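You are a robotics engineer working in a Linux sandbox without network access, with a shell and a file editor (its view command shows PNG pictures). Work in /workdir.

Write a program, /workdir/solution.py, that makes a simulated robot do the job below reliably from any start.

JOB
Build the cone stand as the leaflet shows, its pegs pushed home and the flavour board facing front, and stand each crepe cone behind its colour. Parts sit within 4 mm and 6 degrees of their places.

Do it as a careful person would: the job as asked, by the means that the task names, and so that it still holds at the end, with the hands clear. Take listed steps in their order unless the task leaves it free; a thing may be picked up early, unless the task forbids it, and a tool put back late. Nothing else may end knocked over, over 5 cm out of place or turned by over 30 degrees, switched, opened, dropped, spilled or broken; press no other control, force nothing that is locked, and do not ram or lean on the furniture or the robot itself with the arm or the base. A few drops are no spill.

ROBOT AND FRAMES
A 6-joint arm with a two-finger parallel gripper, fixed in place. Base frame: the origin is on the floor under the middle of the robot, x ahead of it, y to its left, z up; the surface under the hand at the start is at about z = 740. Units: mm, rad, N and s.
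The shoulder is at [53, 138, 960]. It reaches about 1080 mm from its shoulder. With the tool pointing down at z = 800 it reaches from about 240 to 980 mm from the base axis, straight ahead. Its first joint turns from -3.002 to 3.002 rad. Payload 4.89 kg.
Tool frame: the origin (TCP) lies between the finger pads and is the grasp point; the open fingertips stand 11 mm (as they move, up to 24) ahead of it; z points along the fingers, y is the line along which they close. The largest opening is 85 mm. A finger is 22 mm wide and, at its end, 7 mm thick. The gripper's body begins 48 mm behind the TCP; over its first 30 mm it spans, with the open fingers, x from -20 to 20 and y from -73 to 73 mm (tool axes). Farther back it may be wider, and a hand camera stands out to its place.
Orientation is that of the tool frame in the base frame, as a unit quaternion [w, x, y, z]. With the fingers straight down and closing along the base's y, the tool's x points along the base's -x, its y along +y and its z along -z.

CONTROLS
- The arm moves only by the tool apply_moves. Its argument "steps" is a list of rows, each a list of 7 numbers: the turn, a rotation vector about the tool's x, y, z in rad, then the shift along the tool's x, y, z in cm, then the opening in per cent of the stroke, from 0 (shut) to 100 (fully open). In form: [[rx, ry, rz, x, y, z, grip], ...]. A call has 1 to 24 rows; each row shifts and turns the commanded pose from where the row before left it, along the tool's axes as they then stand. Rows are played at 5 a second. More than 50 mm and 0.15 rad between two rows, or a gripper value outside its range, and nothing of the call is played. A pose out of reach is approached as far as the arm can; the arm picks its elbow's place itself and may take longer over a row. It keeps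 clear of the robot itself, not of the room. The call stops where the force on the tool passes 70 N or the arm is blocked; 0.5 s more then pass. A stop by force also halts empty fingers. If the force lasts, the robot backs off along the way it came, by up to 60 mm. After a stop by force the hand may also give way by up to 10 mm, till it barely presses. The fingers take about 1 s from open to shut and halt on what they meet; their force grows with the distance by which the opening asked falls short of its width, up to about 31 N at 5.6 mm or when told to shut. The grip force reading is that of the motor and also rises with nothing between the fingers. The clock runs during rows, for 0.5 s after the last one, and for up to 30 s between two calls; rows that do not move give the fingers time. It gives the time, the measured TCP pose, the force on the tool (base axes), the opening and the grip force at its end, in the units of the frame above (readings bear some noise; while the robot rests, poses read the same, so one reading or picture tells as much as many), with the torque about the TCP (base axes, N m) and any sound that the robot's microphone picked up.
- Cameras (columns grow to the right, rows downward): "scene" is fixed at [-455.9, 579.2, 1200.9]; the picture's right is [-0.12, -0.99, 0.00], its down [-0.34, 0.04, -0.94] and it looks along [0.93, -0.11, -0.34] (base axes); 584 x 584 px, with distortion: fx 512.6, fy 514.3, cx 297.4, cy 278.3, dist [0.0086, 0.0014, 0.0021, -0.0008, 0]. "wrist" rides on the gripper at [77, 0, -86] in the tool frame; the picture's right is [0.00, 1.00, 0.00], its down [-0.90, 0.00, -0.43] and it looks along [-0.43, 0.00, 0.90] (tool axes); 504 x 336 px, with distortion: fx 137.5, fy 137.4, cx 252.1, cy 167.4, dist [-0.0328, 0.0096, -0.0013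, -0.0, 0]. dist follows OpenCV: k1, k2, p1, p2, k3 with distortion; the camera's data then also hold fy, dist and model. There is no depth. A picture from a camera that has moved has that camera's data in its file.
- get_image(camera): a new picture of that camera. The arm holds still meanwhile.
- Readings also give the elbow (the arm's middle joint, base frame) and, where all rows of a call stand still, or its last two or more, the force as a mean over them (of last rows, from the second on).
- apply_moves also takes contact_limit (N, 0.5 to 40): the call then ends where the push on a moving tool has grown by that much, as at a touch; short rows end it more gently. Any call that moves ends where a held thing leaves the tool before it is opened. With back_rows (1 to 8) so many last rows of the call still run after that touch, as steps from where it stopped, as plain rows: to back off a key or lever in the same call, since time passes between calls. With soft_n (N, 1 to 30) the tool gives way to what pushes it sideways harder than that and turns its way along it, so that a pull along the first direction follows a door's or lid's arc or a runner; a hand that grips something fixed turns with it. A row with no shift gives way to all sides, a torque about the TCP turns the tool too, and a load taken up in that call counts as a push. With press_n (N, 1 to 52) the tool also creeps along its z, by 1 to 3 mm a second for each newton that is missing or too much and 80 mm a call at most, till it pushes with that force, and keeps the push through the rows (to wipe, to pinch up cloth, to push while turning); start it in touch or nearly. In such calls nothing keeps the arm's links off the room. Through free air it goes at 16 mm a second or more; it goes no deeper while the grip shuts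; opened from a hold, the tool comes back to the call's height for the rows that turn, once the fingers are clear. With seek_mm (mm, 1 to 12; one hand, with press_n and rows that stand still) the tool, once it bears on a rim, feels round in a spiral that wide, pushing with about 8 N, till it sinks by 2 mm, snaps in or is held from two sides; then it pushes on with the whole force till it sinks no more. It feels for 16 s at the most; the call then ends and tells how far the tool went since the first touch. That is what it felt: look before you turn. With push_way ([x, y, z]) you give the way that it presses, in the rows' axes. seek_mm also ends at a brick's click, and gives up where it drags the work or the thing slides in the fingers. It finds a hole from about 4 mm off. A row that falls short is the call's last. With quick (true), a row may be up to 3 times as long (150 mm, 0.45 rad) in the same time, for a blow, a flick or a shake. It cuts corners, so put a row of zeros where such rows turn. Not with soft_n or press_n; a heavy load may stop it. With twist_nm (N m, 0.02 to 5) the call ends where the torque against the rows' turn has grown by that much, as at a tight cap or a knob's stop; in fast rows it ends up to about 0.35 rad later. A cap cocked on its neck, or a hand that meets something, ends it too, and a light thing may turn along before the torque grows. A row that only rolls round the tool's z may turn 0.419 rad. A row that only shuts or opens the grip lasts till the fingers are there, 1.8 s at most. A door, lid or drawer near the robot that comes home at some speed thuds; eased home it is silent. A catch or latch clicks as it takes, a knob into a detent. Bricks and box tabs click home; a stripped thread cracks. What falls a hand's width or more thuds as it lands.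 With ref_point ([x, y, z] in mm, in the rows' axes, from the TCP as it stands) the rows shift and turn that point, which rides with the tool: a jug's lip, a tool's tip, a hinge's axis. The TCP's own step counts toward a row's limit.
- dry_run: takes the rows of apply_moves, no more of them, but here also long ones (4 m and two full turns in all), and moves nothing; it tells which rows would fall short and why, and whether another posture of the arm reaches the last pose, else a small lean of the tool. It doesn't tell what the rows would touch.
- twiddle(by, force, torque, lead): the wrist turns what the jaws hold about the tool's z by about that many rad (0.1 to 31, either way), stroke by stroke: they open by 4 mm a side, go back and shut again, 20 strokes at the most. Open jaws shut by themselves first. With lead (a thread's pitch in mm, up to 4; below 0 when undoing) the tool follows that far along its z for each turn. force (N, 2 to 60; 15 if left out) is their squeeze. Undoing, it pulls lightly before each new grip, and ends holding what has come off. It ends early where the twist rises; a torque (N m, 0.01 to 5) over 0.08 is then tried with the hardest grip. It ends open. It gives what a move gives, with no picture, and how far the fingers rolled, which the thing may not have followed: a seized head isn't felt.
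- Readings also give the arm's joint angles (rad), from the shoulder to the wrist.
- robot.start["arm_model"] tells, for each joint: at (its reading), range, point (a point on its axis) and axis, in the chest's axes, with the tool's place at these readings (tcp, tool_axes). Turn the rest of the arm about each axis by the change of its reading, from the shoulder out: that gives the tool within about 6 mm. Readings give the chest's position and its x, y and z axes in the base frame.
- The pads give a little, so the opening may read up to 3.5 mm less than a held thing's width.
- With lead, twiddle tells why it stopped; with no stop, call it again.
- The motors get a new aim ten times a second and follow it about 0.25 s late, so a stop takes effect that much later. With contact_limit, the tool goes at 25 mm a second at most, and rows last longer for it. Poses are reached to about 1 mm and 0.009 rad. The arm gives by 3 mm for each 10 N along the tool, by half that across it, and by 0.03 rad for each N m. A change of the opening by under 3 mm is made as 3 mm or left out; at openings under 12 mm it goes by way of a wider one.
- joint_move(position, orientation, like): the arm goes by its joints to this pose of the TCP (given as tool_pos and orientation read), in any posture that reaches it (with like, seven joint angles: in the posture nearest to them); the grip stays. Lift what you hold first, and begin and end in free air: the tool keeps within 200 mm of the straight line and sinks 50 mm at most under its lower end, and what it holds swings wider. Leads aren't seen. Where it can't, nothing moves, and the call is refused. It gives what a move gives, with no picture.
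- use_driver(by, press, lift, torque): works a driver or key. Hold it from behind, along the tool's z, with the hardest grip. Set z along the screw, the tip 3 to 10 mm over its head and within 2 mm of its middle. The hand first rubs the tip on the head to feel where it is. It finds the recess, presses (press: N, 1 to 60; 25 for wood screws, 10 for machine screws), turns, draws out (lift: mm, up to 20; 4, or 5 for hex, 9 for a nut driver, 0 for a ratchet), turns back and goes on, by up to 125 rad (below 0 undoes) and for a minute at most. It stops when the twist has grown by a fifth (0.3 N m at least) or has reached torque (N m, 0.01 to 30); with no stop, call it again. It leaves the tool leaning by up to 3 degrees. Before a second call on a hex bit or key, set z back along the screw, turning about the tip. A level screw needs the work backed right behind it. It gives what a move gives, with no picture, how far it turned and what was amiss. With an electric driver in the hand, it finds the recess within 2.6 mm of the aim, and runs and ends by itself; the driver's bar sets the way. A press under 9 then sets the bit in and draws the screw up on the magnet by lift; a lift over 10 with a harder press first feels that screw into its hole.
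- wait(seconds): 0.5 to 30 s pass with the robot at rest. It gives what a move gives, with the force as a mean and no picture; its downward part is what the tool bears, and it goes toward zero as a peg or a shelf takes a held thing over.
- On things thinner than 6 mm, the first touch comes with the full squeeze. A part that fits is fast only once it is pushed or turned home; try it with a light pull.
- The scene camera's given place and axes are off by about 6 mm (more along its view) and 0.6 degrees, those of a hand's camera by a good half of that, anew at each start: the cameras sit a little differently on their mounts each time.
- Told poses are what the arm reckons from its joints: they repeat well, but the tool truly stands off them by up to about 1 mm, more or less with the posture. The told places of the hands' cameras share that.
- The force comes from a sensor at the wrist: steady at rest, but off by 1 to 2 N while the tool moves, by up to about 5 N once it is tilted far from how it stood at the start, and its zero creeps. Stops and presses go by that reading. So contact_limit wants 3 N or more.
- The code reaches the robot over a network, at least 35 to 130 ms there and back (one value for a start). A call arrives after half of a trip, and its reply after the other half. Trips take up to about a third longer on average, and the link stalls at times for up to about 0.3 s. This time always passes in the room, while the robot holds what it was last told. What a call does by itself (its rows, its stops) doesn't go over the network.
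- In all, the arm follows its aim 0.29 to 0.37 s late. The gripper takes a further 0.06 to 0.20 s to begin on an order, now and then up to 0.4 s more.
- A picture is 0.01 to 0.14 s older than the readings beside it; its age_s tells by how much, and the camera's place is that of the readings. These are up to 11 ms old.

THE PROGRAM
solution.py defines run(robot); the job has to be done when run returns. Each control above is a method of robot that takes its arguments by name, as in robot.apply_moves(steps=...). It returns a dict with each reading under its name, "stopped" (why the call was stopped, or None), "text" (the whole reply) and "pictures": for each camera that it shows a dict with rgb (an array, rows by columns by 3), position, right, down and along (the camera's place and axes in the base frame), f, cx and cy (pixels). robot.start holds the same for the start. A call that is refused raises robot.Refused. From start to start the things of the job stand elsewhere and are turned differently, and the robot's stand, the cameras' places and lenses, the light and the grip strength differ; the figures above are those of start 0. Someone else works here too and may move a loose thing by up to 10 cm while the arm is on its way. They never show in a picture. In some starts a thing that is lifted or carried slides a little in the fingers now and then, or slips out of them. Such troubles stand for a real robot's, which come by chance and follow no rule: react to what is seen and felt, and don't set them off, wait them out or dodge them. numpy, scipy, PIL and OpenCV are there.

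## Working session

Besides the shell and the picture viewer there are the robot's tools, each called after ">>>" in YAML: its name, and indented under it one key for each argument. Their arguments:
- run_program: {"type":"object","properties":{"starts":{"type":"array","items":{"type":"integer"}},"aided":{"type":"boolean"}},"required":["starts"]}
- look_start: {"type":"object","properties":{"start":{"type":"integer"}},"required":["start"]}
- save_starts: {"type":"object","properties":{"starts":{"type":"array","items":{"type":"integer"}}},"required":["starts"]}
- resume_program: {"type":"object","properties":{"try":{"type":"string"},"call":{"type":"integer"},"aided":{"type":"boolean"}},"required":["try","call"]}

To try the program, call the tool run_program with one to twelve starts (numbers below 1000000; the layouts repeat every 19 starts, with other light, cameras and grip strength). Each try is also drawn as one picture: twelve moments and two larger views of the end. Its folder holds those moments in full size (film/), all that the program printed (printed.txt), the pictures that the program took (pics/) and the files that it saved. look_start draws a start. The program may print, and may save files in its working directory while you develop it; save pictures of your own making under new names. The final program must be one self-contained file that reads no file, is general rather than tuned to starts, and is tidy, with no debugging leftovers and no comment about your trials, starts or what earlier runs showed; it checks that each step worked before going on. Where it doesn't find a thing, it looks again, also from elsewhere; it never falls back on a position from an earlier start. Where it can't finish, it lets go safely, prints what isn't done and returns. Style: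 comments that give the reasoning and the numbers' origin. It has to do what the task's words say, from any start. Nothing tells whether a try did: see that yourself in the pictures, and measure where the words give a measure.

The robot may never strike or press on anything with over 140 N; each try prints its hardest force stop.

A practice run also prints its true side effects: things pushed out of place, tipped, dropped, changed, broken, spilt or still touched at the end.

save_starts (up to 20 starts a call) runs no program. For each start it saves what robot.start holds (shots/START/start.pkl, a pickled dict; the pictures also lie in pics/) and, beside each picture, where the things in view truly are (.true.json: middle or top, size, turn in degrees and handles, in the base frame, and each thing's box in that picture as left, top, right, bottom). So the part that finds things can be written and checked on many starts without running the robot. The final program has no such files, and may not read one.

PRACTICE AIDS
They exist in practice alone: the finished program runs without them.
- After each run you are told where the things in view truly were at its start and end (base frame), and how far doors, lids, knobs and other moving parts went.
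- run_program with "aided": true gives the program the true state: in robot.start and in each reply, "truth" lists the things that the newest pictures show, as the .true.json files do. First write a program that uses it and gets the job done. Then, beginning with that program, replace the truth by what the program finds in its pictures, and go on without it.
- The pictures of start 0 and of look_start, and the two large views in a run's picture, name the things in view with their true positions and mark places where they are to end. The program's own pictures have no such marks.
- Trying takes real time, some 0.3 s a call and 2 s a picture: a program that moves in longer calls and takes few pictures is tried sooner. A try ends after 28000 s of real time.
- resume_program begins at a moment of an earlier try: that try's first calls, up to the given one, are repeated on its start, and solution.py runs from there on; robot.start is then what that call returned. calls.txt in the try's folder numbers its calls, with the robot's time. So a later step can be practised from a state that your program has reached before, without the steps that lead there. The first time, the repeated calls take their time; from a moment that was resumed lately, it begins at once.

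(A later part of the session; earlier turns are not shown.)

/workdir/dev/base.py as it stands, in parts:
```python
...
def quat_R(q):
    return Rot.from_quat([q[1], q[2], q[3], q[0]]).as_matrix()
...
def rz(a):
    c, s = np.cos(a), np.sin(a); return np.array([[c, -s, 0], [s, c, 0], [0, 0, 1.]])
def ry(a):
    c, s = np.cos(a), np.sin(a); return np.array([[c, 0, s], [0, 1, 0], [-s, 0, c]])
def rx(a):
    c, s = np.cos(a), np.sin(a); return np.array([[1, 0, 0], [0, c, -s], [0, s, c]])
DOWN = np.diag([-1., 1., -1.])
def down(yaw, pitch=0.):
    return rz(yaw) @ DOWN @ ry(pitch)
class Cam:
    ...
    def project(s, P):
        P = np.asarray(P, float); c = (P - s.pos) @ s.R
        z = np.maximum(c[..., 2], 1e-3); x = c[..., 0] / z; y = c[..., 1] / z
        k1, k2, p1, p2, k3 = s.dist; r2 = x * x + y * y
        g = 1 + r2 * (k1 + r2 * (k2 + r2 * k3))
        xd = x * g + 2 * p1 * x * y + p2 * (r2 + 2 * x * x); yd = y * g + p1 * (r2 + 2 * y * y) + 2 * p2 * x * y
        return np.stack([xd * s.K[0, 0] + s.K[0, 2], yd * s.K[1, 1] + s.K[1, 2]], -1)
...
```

```bash
cd /workdir; cat > dev/ex2.py <<'EOF'
def split(R, near):
    """R = rz(yaw) @ DOWN @ exp(tilt)"""
    z = R[:, 2]; ax = np.cross([0, 0, -1.], z); s = np.linalg.norm(ax)
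    T = Rot.from_rotvec(ax / max(s, 1e-12) * np.arctan2(s, -z[2])).as_matrix()
    U = T.T @ R; yaw = np.arctan2(-U[1, 0], -U[0, 0]); yaw = near + (yaw - near + np.pi) % (2 * np.pi) - np.pi
    return yaw, Rot.from_matrix(U.T @ R).as_rotvec()
def join(yaw, tilt): return rz(yaw) @ DOWN @ Rot.from_rotvec(tilt).as_matrix()
class Arm:
    def __init__(s, robot):
        s.robot = robot; s.take(robot.start); s.grip = 100.; s.cp, s.cR = s.p.copy(), s.R.copy(); s.log=[]
    def take(s, r):
        s.r = r; s.p = np.array(r['tool_pos'], float); s.R = quat_R(r['orientation']); return r
    def rows(s, p1, R1, grip, step=45., turn=.13):
        p, R, out = s.cp, s.cR, []
        p1 = np.array(p1, float)
        y0, t0 = split(R, np.arctan2(p[1], p[0]) - .2); y1, t1 = split(R1, np.arctan2(p1[1], p1[0]) - .2)
        n = max(1, int(np.ceil(max(np.linalg.norm(p1 - p) / step, np.hypot(y1 - y0, np.linalg.norm(t1 - t0)) / turn))))
        d = (p1 - p) / n
        for i in range(1, n + 1):
            Rn = join(y0 + (y1 - y0) * i / n, t0 + (t1 - t0) * i / n)
            out.append([*Rot.from_matrix(R.T @ Rn).as_rotvec(), *(R.T @ d / 10), grip]); R = Rn
        s.cp, s.cR = p1, R
        return [[float(v) for v in r] for r in out]
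    def go(s, p, R, grip=None, still=0, **kw):
        if grip is not None: s.grip = grip
        rows = s.rows(p, R, s.grip) + [[0, 0, 0, 0, 0, 0, s.grip]] * still
        for i in range(0, len(rows), 24):
            s.take(s.robot.apply_moves(steps=rows[i:i + 24], **kw))
            if s.r['stopped'] or 'short' in s.r['text']: print(s.r['text'])
        s.show('go'); s.log.append((s.cp, s.cR, {k:v for k,v in s.r.items() if k!='truth'}))
        if np.linalg.norm(s.p - s.cp) > 5 or Rot.from_matrix(s.R @ s.cR.T).magnitude() > .03: print(s.r['text']); raise RuntimeError('off')
    def show(s, t):
        print(t, np.round(s.cp, 1), 'err', np.round(s.p - s.cp, 2), np.round(Rot.from_matrix(s.R @ s.cR.T).as_rotvec(), 3), s.r['time_s'], s.r['width'], s.r['gripper_force'])
    def look(s, cam='wrist'):
        r = s.robot.get_image(camera=cam); return r

def run(robot):
    log = []; a = Arm(robot)
    try: main(robot, log, a)
    finally: pickle.dump(log, open('log.pkl', 'wb')); pickle.dump(a.log, open('moves.pkl', 'wb'))
def main(robot, log, a):
    np.set_printoptions(suppress=True)
    def shot(tag, cam='wrist'):
        r = a.look(cam); log.append((tag, a.r, r))
    def view(tag, at, dist, yaw, pitch, off=.35):
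        R = down(np.radians(yaw)) @ ry(-np.radians(90 - pitch - 25.5))
        p = np.array(at) - dist * R @ [-.43, 0, .9] + R @ [-.9, 0, -.43] * dist * off - R @ [77, 0, -86]
        a.go(p, R, still=2); shot(tag)
    P = np.array([450, 350, 1000.]); R = down(np.radians(45))
    for i in range(12): a.go(P + [.25 * i, 0, 0], R)
    for i in range(12): a.go(P + [0, .25 * i, 0], R)
    for i in range(12): a.go(P + [0, 0, .25 * i], R)
    for i in range(10): a.go(P, rz(.002 * i) @ R)
    for i in range(10): a.go(P, rx(.002 * i) @ R)
    pl = [595, 458, 766]
    for yaw, pit, d in ((45, 75, 250), (45, 64.5, 200), (135, 64.5, 200), (-45, 64.5, 220), (-130, 64.5, 220)):
        t = [x for x in (log[-1][2] if log else robot.start)['truth'] if 'plinth' in x['name']]
        if t: pl = [*t[0]['centre'][:2], 766]
        a.go([520, 400, 1000], down(np.radians(yaw)))
        view('plinth', np.array(pl) + [0, 0, 40], d, yaw, pit)
    a.go([450, 450, 1050], down(np.radians(45)))
    for yaw in (45, 142, -38):
        a.go(np.r_[a.cp[:2], 1050], down(np.radians(yaw)))
        view('cheek', [405, 624, 890], 150, yaw, 64.5)
    a.go(np.r_[a.cp[:2], 1050], down(np.radians(-38)))
    a.go([330, 680, 1050], down(np.radians(-38)))
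    view('cheek', [383, 641, 860], 155, -38, 20, 0)
    a.go(np.r_[a.cp[:2], 1050], down(np.radians(-38)))
    a.go(np.r_[470, 570, 1050], down(np.radians(142)))
    view('cheek', [427, 607, 870], 150, 142, 30)
    view('cheek', [427, 607, 850], 150, 142, 20, 0)
    a.go(np.r_[470, 570, 1050], down(np.radians(142)))
    a.go([290, 471, 1000], down(np.radians(45)))
    for yaw in (41, -49, 131):
        view('shelf', [290, 471, 752], 150, yaw, 64.5)
    for yaw in (143, 53, -37):
        view('peg', [198, 717, 748], 115, yaw, 64.5)
    a.go([150, 600, 1100], down(np.radians(45)))
    for yaw in (173, 83):
        a.go([-200, 550, 1080], down(np.radians(yaw)))
        for g in ((100, 60, 35, 19, 10, 0) if yaw == 173 else (100, 10)):
            a.go(a.cp, a.cR, g, still=6); shot('grip', 'scene')
            if yaw == 173: shot('gripw')
EOF
cat dev/base.py dev/ex2.py > solution.py
```

```text
(no output)
```

>>> run_program:
  starts: [0]
  aided: true

```text
start 0: the program ran to its end; ended at 176 s after 134 calls; force stops 0; side effects: none; picture: runs/005_start0/film.png
truly, at the start (base frame, mm): stand plinth middle [595.0, 458.0, 753.0], turned 132.0 degrees; stand cheek middle [383.0, 641.0, 825.0], turned -38.0 degrees; stand cheek middle [427.0, 607.0, 825.0], turned -38.0 degrees; cone shelf middle [290.0, 471.0, 746.0], turned -49.0 degrees; locking peg middle [198.0, 717.0, 748.0], turned -76.0 degrees; locking peg middle [729.0, 14.0, 748.0], turned -155.0 degrees; red crepe cone middle [841.0, 290.0, 814.0], turned -45.0 degrees; yellow crepe cone middle [840.0, 184.0, 814.0], turned -45.0 degrees; brown crepe cone middle [735.0, 289.0, 814.0], turned -45.0 degrees; cone shelf middle [583.0, 216.0, 746.0], turned -30.0 degrees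; locking peg middle [285.0, 656.0, 748.0], turned 143.0 degrees; locking peg middle [750.0, 83.0, 748.0], turned -59.0 degrees; red crepe cone middle [894.0, 238.0, 814.0], turned -45.0 degrees; yellow crepe cone middle [788.0, 236.0, 814.0], turned -45.0 degrees; brown crepe cone middle [789.0, 342.0, 814.0], turned -45.0 degrees; flavour board middle [342.0, 795.0, 773.0], turned 68.0 degrees
truly, at the end (base frame, mm): stand plinth middle [595.0, 458.0, 753.0], turned 132.0 degrees; stand cheek middle [383.0, 641.0, 825.0], turned -38.0 degrees; stand cheek middle [427.0, 607.0, 825.0], turned -38.0 degrees; cone shelf middle [290.0, 471.0, 746.0], turned -49.0 degrees; locking peg middle [198.0, 717.0, 748.0], turned -76.0 degrees; locking peg middle [729.0, 14.0, 748.0], turned -155.0 degrees; red crepe cone middle [841.0, 290.0, 814.0], turned -45.0 degrees; yellow crepe cone middle [840.0, 184.0, 814.0], turned -45.0 degrees; brown crepe cone middle [735.0, 289.0, 814.0], turned -45.0 degrees; cone shelf middle [583.0, 216.0, 746.0], turned -30.0 degrees; locking peg middle [285.0, 656.0, 748.0], turned 143.0 degrees; locking peg middle [750.0, 83.0, 748.0], turned -59.0 degrees; red crepe cone middle [894.0, 238.0, 814.0], turned -45.0 degrees; yellow crepe cone middle [788.0, 236.0, 814.0], turned -45.0 degrees; brown crepe cone middle [789.0, 342.0, 814.0], turned -45.0 degrees; flavour board middle [342.0, 795.0, 773.0], turned 68.0 degrees
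  666.2 1050. ] err [ 0.05 -0.45 -1.3 ] [ 0.003 -0.003 -0.001] 88.2 85.2 0.1
go [357.9 660.8 961.6] err [ 0.18 -0.49 -0.88] [ 0.     0.    -0.001] 89.9 85.2 0.1
go [ 357.9  660.8 1050. ] err [ 0.38 -0.59 -2.1 ] [ 0.002 -0.001 -0.001] 96.3 85.2 0.1
go [452.1 587.2 961.6] err [ 0.52 -0.31 -1.88] [ 0.002 -0.001  0.001] 98.2 85.2 0.1
go [ 452.1  587.2 1050. ] err [ 0.72 -0.11 -2.4 ] [ 0.002 -0.001  0.001] 99.4 85.2 0.0
go [ 330.  680. 1050.] err [ 0.4  0.2 -2.2] [-0.003 -0.003  0.001] 100.9 85.2 0.0
go [359.3 659.5 905.4] err [ 0.43 -0.74 -1.71] [ 0.003 -0.001 -0.   ] 103.2 85.2 0.1
go [ 359.3  659.5 1050. ] err [ 0.73  0.06 -2.3 ] [ 0.002 -0.001  0.003] 105.1 85.2 0.0
go [ 470.  570. 1050.] err [ 0.2 -0.2 -1.9] [ 0.001 -0.003 -0.001] 111.5 85.2 0.0
go [420.1 612.4 962.8] err [ 0.86 -0.86 -1.63] [-0.    -0.001 -0.002] 113.6 85.2 0.1
go [447.  591.3 893.7] err [ 0.76 -0.24 -1.71] [-0.001 -0.002  0.001] 115.2 85.2 0.1
go [ 470.  570. 1050.] err [ 0.7  0.  -1.9] [ 0.004 -0.001 -0.001] 117.1 85.2 0.1
go [ 290.  471. 1000.] err [ 0.6 -0.4 -2.1] [-0.001 -0.007  0.   ] 120.6 85.2 0.1
go [335.1 510.2 823.6] err [ 0.21 -0.8  -2.88] [-0.003 -0.003 -0.002] 122.7 85.2 0.0
go [329.2 425.9 823.6] err [ 0.3  -1.01 -2.18] [-0.001 -0.002 -0.001] 126.5 85.2 0.2
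go [250.8 516.1 823.6] err [ 1.   -0.69 -2.48] [-0.002  0.001 -0.001] 133.3 85.2 0.1
go [147.1 755.4 782.8] err [ 0.63 -0.68 -3.11] [-0.001 -0.002  0.001] 135.7 85.2 0.2
go [236.4 767.9 782.8] err [ 0.72 -0.93 -2.91] [-0.007 -0.004  0.004] 139.4 85.2 0.0
go [248.9 678.6 782.8] err [ 0.97 -0.72 -2.91] [-0.001 -0.002  0.005] 143.2 85.2 0.1
go [ 150.  600. 1100.] err [ 1.1 -0.7 -2.9] [-0.002 -0.001  0.005] 146.3 85.2 0.1
go [-200.  550. 1080.] err [ 1.3 -0.5 -3.4] [-0.002 -0.004 -0.004] 150.6 85.2 0.1
go [-200.  550. 1080.] err [ 1.6 -0.5 -3.3] [-0.002 -0.002 -0.006] 152.7 85.2 0.0
go [-200.  550. 1080.] err [ 1.6 -0.5 -3.3] [-0.002 -0.002  0.004] 155.6 51.2 0.1
go [-200.  550. 1080.] err [ 1.6 -0.5 -3.3] [-0.002 -0.002  0.004] 158.2 30.4 0.1
go [-200.  550. 1080.] err [ 1.6 -0.5 -3.3] [-0.002 -0.002  0.004] 160.8 16.3 0.0
go [-200.  550. 1080.] err [ 1.6 -0.5 -3.3] [-0.002 -0.002  0.004] 163.2 8.8 0.1
go [-200.  550. 1080.] err [ 1.6 -0.5 -3.3] [-0.002 -0.002  0.004] 165.6 0.0 24.3
go [-200.  550. 1080.] err [ 1.6 -0.5 -3.3] [-0.006  0.     0.001] 169.0 0.0 24.5
go [-200.  550. 1080.] err [ 1.6 -0.5 -3.3] [-0.006  0.     0.001] 172.3 84.8 0.2
go [-200.  550. 1080.] err [ 1.6 -0.5 -3.3] [-0.006  0.     0.001] 175.5 8.3 0.0
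```

```bash
cd /workdir; python3 - <<'EOF'
import sys; sys.path.insert(0,'dev')
from base import *
np.set_printoptions(suppress=True,linewidth=200)
M=pickle.load(open('runs/005_start0/moves.pkl','rb'))
for i,(cp,cR,r) in enumerate(M[:56]):
    R=quat_R(r['orientation'])
    if i<36: print(cp-[450,350,1000], np.round(np.array(r['tool_pos'])-[450,350,1000],1), end=' | ' if i%3!=2 else '\n')
    else: print(np.round(Rot.from_matrix(cR@down(np.pi/4).T).as_rotvec(),3), np.round(Rot.from_matrix(R@down(np.pi/4).T).as_rotvec(),3), r['tool_pos'], r['joint angles'][3:])
L=pickle.load(open('runs/005_start0/log.pkl','rb'))
print([(i,l[0]) for i,l in enumerate(L)])
ims=[l[2]['pictures']['scene']['rgb'][...,::-1] for l in L if l[0]=='grip']
ims=[np.clip((i/255.)**.6*255,0,255).astype(np.uint8)[0:420,130:450] for i in ims]
cv2.imwrite('v/a.png',cv2.resize(np.vstack([np.hstack(ims[:4]),np.hstack(ims[4:8])]),None,fx=1.5,fy=1.5))
EOF
```

```text
[0. 0. 0.] [-0.7  0.  -0.3] | [0.25 0.   0.  ] [-0.4 -0.3 -0.1] | [0.5 0.  0. ] [ 0.6 -0.7 -0.1]
[0.75 0.   0.  ] [ 0.6 -0.7 -0.1] | [1. 0. 0.] [ 0.6 -0.7 -0.1] | [1.25 0.   0.  ] [ 0.5 -0.7 -0.1]
[1.5 0.  0. ] [ 1.4 -0.7  0.1] | [1.75 0.   0.  ] [ 1.3 -0.7  0.1] | [2. 0. 0.] [ 1.4 -0.7  0.1]
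[2.25 0.   0.  ] [2.5 0.3 0.1] | [2.5 0.  0. ] [2.5 0.3 0. ] | [2.75 0.   0.  ] [2.6 0.3 0. ]
[0. 0. 0.] [ 0.5 -0.5 -0.2] | [0.   0.25 0.  ] [ 0.5 -0.5 -0.1] | [0.  0.5 0. ] [ 0.3  0.6 -0.3]
[0.   0.75 0.  ] [ 0.3  0.5 -0.3] | [0. 1. 0.] [ 0.3  0.5 -0.3] | [0.   1.25 0.  ] [-0.2  1.7 -0.1]
[0.  1.5 0. ] [-0.2  1.7 -0.1] | [0.   1.75 0.  ] [-0.2  1.6 -0.1] | [0. 2. 0.] [-0.2  1.7 -0.1]
[0.   2.25 0.  ] [-0.2  2.7 -0.1] | [0.  2.5 0. ] [-0.1  2.6 -0.1] | [0.   2.75 0.  ] [-0.2  2.6 -0.2]
[0. 0. 0.] [ 0.4  0.2 -0.2] | [0.   0.   0.25] [ 0.4  0.2 -0.1] | [0.  0.  0.5] [ 0.4  0.2 -0.2]
[0.   0.   0.75] [ 0.4  0.2 -0.2] | [0. 0. 1.] [0.5 0.5 0.8] | [0.   0.   1.25] [0.5 0.5 0.7]
[0.  0.  1.5] [0.5 0.5 0.7] | [0.   0.   1.75] [0.5 0.6 0.7] | [0. 0. 2.] [0.5 0.7 1.9]
[0.   0.   2.25] [0.5 0.6 1.9] | [0.  0.  2.5] [0.5 0.7 1.9] | [0.   0.   2.75] [0.5 0.6 1.9]
[0. 0. 0.] [-0.001 -0.003 -0.001] [450.4, 350.6, 999.1] [1.843, 1.943, 1.571, -0.311]
[0.    0.    0.002] [-0.001 -0.003 -0.001] [450.4, 350.6, 999.1] [1.843, 1.943, 1.571, -0.311]
[0.    0.    0.004] [ 0.001 -0.002  0.009] [450.4, 350.6, 999.1] [1.843, 1.943, 1.571, -0.319]
[0.    0.    0.006] [ 0.001 -0.002  0.007] [450.4, 350.6, 999.1] [1.843, 1.943, 1.571, -0.319]
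[0.    0.    0.008] [ 0.001 -0.002  0.007] [450.4, 350.6, 999.1] [1.843, 1.943, 1.571, -0.319]
[0.   0.   0.01] [ 0.001 -0.002  0.007] [450.4, 350.6, 999.1] [1.843, 1.943, 1.571, -0.319]
[0.    0.    0.012] [ 0.001 -0.002  0.007] [450.4, 350.6, 999.1] [1.843, 1.943, 1.571, -0.319]
[0.    0.    0.014] [ 0.001 -0.002  0.016] [450.4, 350.6, 999.0] [1.843, 1.943, 1.571, -0.328]
[0.    0.    0.016] [ 0.001 -0.002  0.016] [450.4, 350.6, 999.0] [1.843, 1.943, 1.571, -0.328]
[0.    0.    0.018] [ 0.001 -0.002  0.016] [450.4, 350.6, 999.0] [1.843, 1.943, 1.571, -0.328]
[0. 0. 0.] [ 0.001 -0.002 -0.001] [450.4, 350.6, 999.0] [1.843, 1.943, 1.571, -0.311]
[ 0.002  0.    -0.   ] [ 0.001 -0.002 -0.001] [450.4, 350.6, 999.0] [1.843, 1.943, 1.571, -0.311]
[ 0.004 -0.    -0.   ] [ 0.001 -0.002 -0.001] [450.4, 350.6, 999.0] [1.843, 1.943, 1.571, -0.311]
[ 0.006  0.    -0.   ] [ 0.001 -0.002 -0.001] [450.4, 350.6, 999.0] [1.843, 1.943, 1.571, -0.311]
[ 0.008  0.    -0.   ] [ 0.008 -0.003 -0.001] [450.4, 350.5, 999.1] [1.848, 1.95, 1.564, -0.314]
[ 0.01  0.   -0.  ] [ 0.008 -0.003 -0.001] [450.4, 350.5, 999.1] [1.848, 1.95, 1.564, -0.314]
[ 0.012 -0.    -0.   ] [ 0.008 -0.003 -0.001] [450.4, 350.5, 999.0] [1.848, 1.95, 1.564, -0.314]
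[ 0.014 -0.    -0.   ] [ 0.008 -0.003 -0.001] [450.4, 350.5, 999.0] [1.848, 1.95, 1.564, -0.314]
[ 0.016 -0.     0.   ] [ 0.008 -0.003 -0.001] [450.4, 350.5, 999.0] [1.848, 1.95, 1.564, -0.314]
[ 0.018  0.    -0.   ] [ 0.018 -0.006 -0.001] [450.5, 350.4, 999.1] [1.854, 1.957, 1.557, -0.318]
[(0, 'plinth'), (1, 'plinth'), (2, 'plinth'), (3, 'plinth'), (4, 'plinth'), (5, 'cheek'), (6, 'cheek'), (7, 'cheek'), (8, 'cheek'), (9, 'cheek'), (10, 'cheek'), (11, 'shelf'), (12, 'shelf'), (13, 'shelf'), (14, 'peg'), (15, 'peg'), (16, 'peg'), (17, 'grip'), (18, 'gripw'), (19, 'grip'), (20, 'gripw'), (21, 'grip'), (22, 'gripw'), (23, 'grip'), (24, 'gripw'), (25, 'grip'), (26, 'gripw'), (27, 'grip'), (28, 'gripw'), (29, 'grip'), (30, 'grip')]
```

View /workdir/v/a.png

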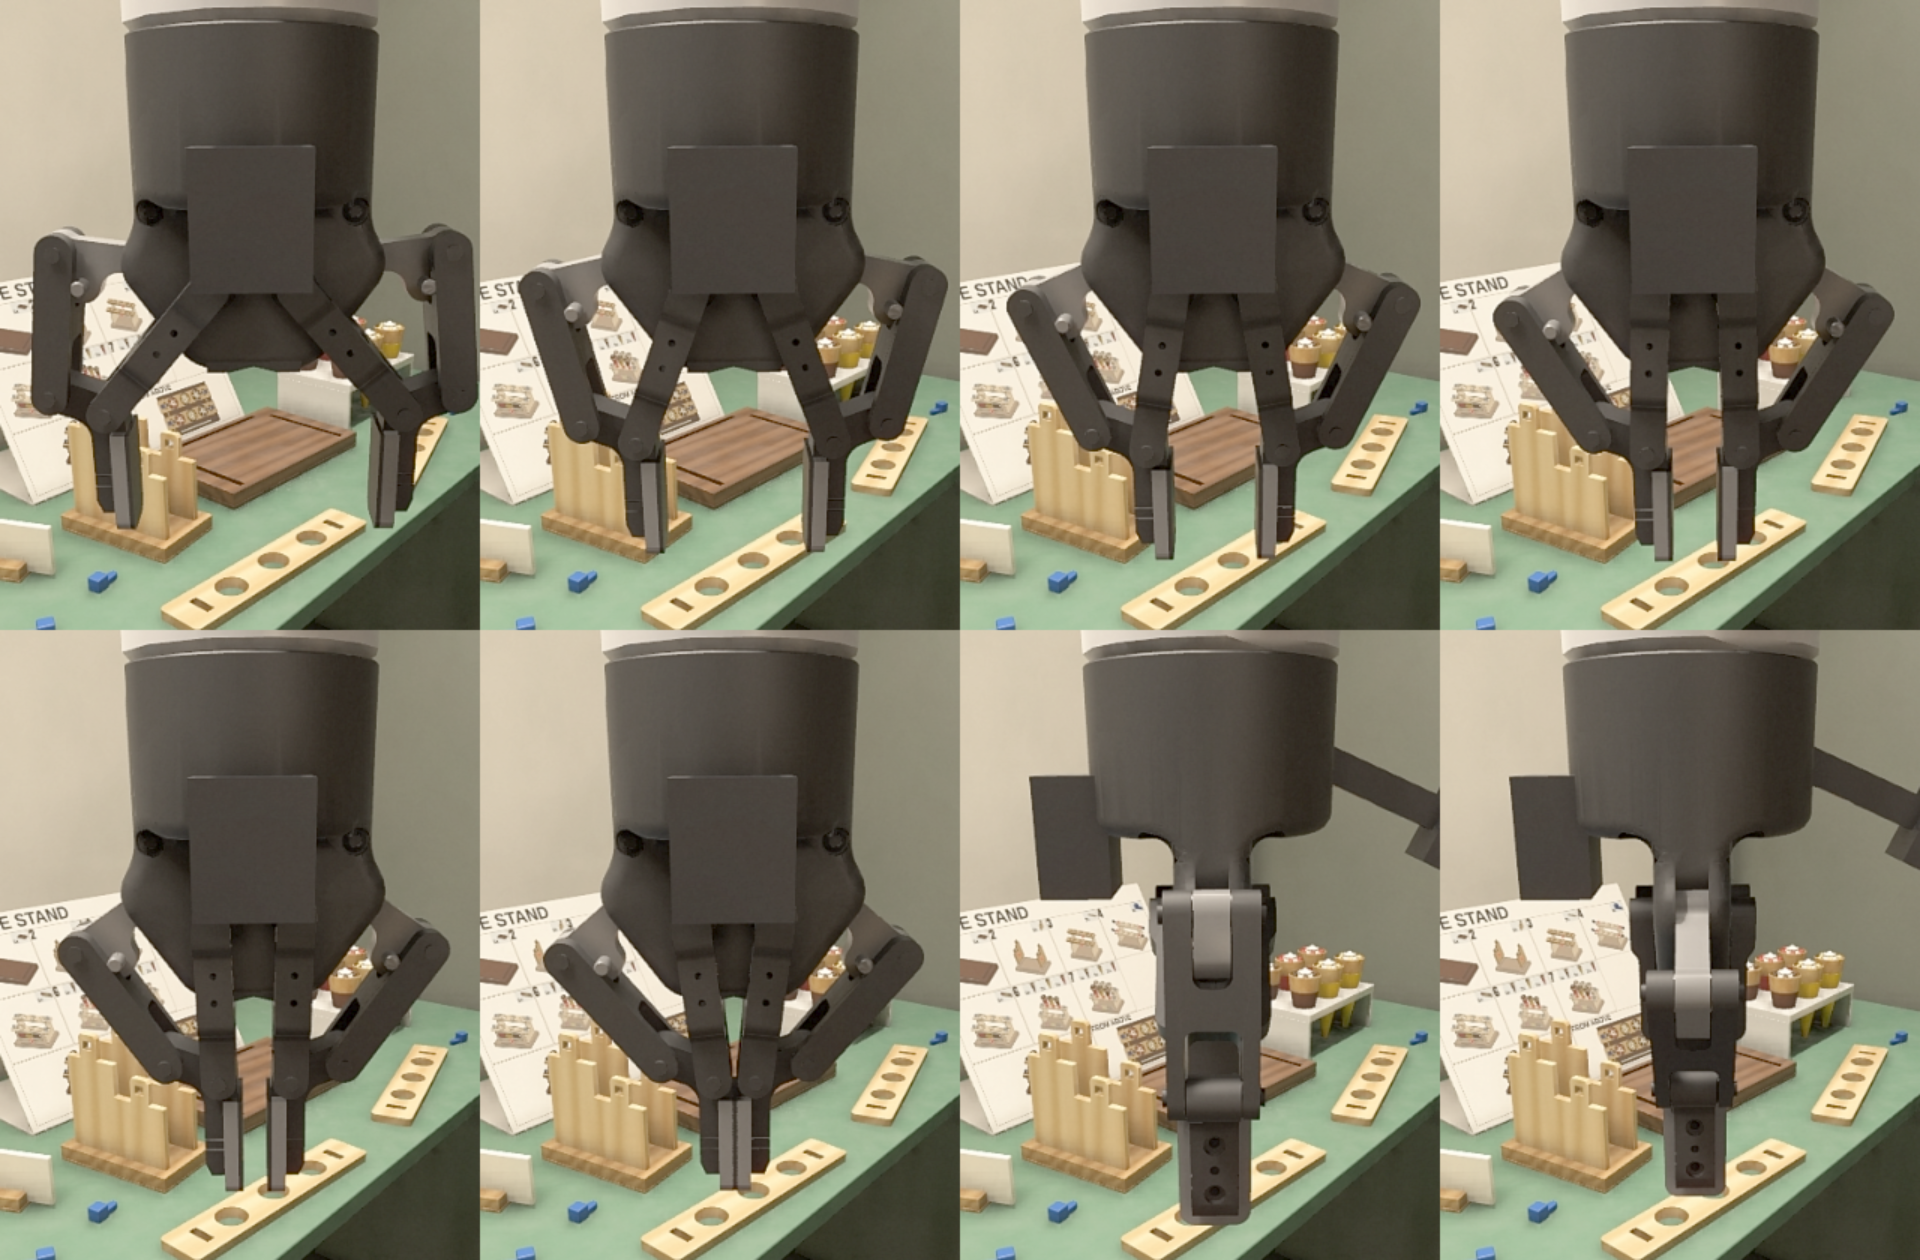

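```bash
cd /workdir; cat > dev/rect.py <<'EOF'
from base import *
def rect(c,o,ex,ey,xr,yr,s=4,grid=10):
    xs=np.arange(xr[0],xr[1],1/s); ys=np.arange(yr[1],yr[0],-1/s)
    X,Y=np.meshgrid(xs,ys); P=np.array(o)+X[...,None]*np.array(ex)+Y[...,None]*np.array(ey)
    uv=c.project(P).astype(np.float32)
    im=cv2.remap(np.ascontiguousarray(c.rgb[...,::-1]),uv[...,0],uv[...,1],cv2.INTER_CUBIC)
    if grid:
        for x in np.arange(np.ceil(xr[0]/grid)*grid,xr[1],grid):
            for y in np.arange(np.ceil(yr[0]/grid)*grid,yr[1],grid):
                cv2.circle(im,(int(round((x-xr[0])*s)),int(round((yr[1]-y)*s))),2 if (x%50 or y%50) else 4,(255,0,255),-1)
    return im
EOF
python3 - <<'EOF'
import sys; sys.path.insert(0,'dev')
from rect import *
L=pickle.load(open('runs/005_start0/log.pkl','rb'))
C=lambda i:Cam(L[i][2]['pictures']['wrist'])
R=rz(np.radians(-38))
a=rect(C(8),np.array([383,641,744])-4.5*R[:,0],R[:,1],[0,0,1],(-90,90),(-10,180),5)
b=rect(C(10),np.array([427,607,744])+4.5*R[:,0],R[:,1],[0,0,1],(-90,90),(-10,180),5)
R=rz(np.radians(143)); R=rz(np.radians(-76))
ps=[rect(C(i),[198,717,748],R[:,0],R[:,1],(-30,30),(-22,22),10,0) for i in (14,15,16)]
cv2.imwrite('v/a.png',np.vstack([np.hstack([a,b]),np.hstack(ps)]))
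EOF
```

```text
(no output)
```

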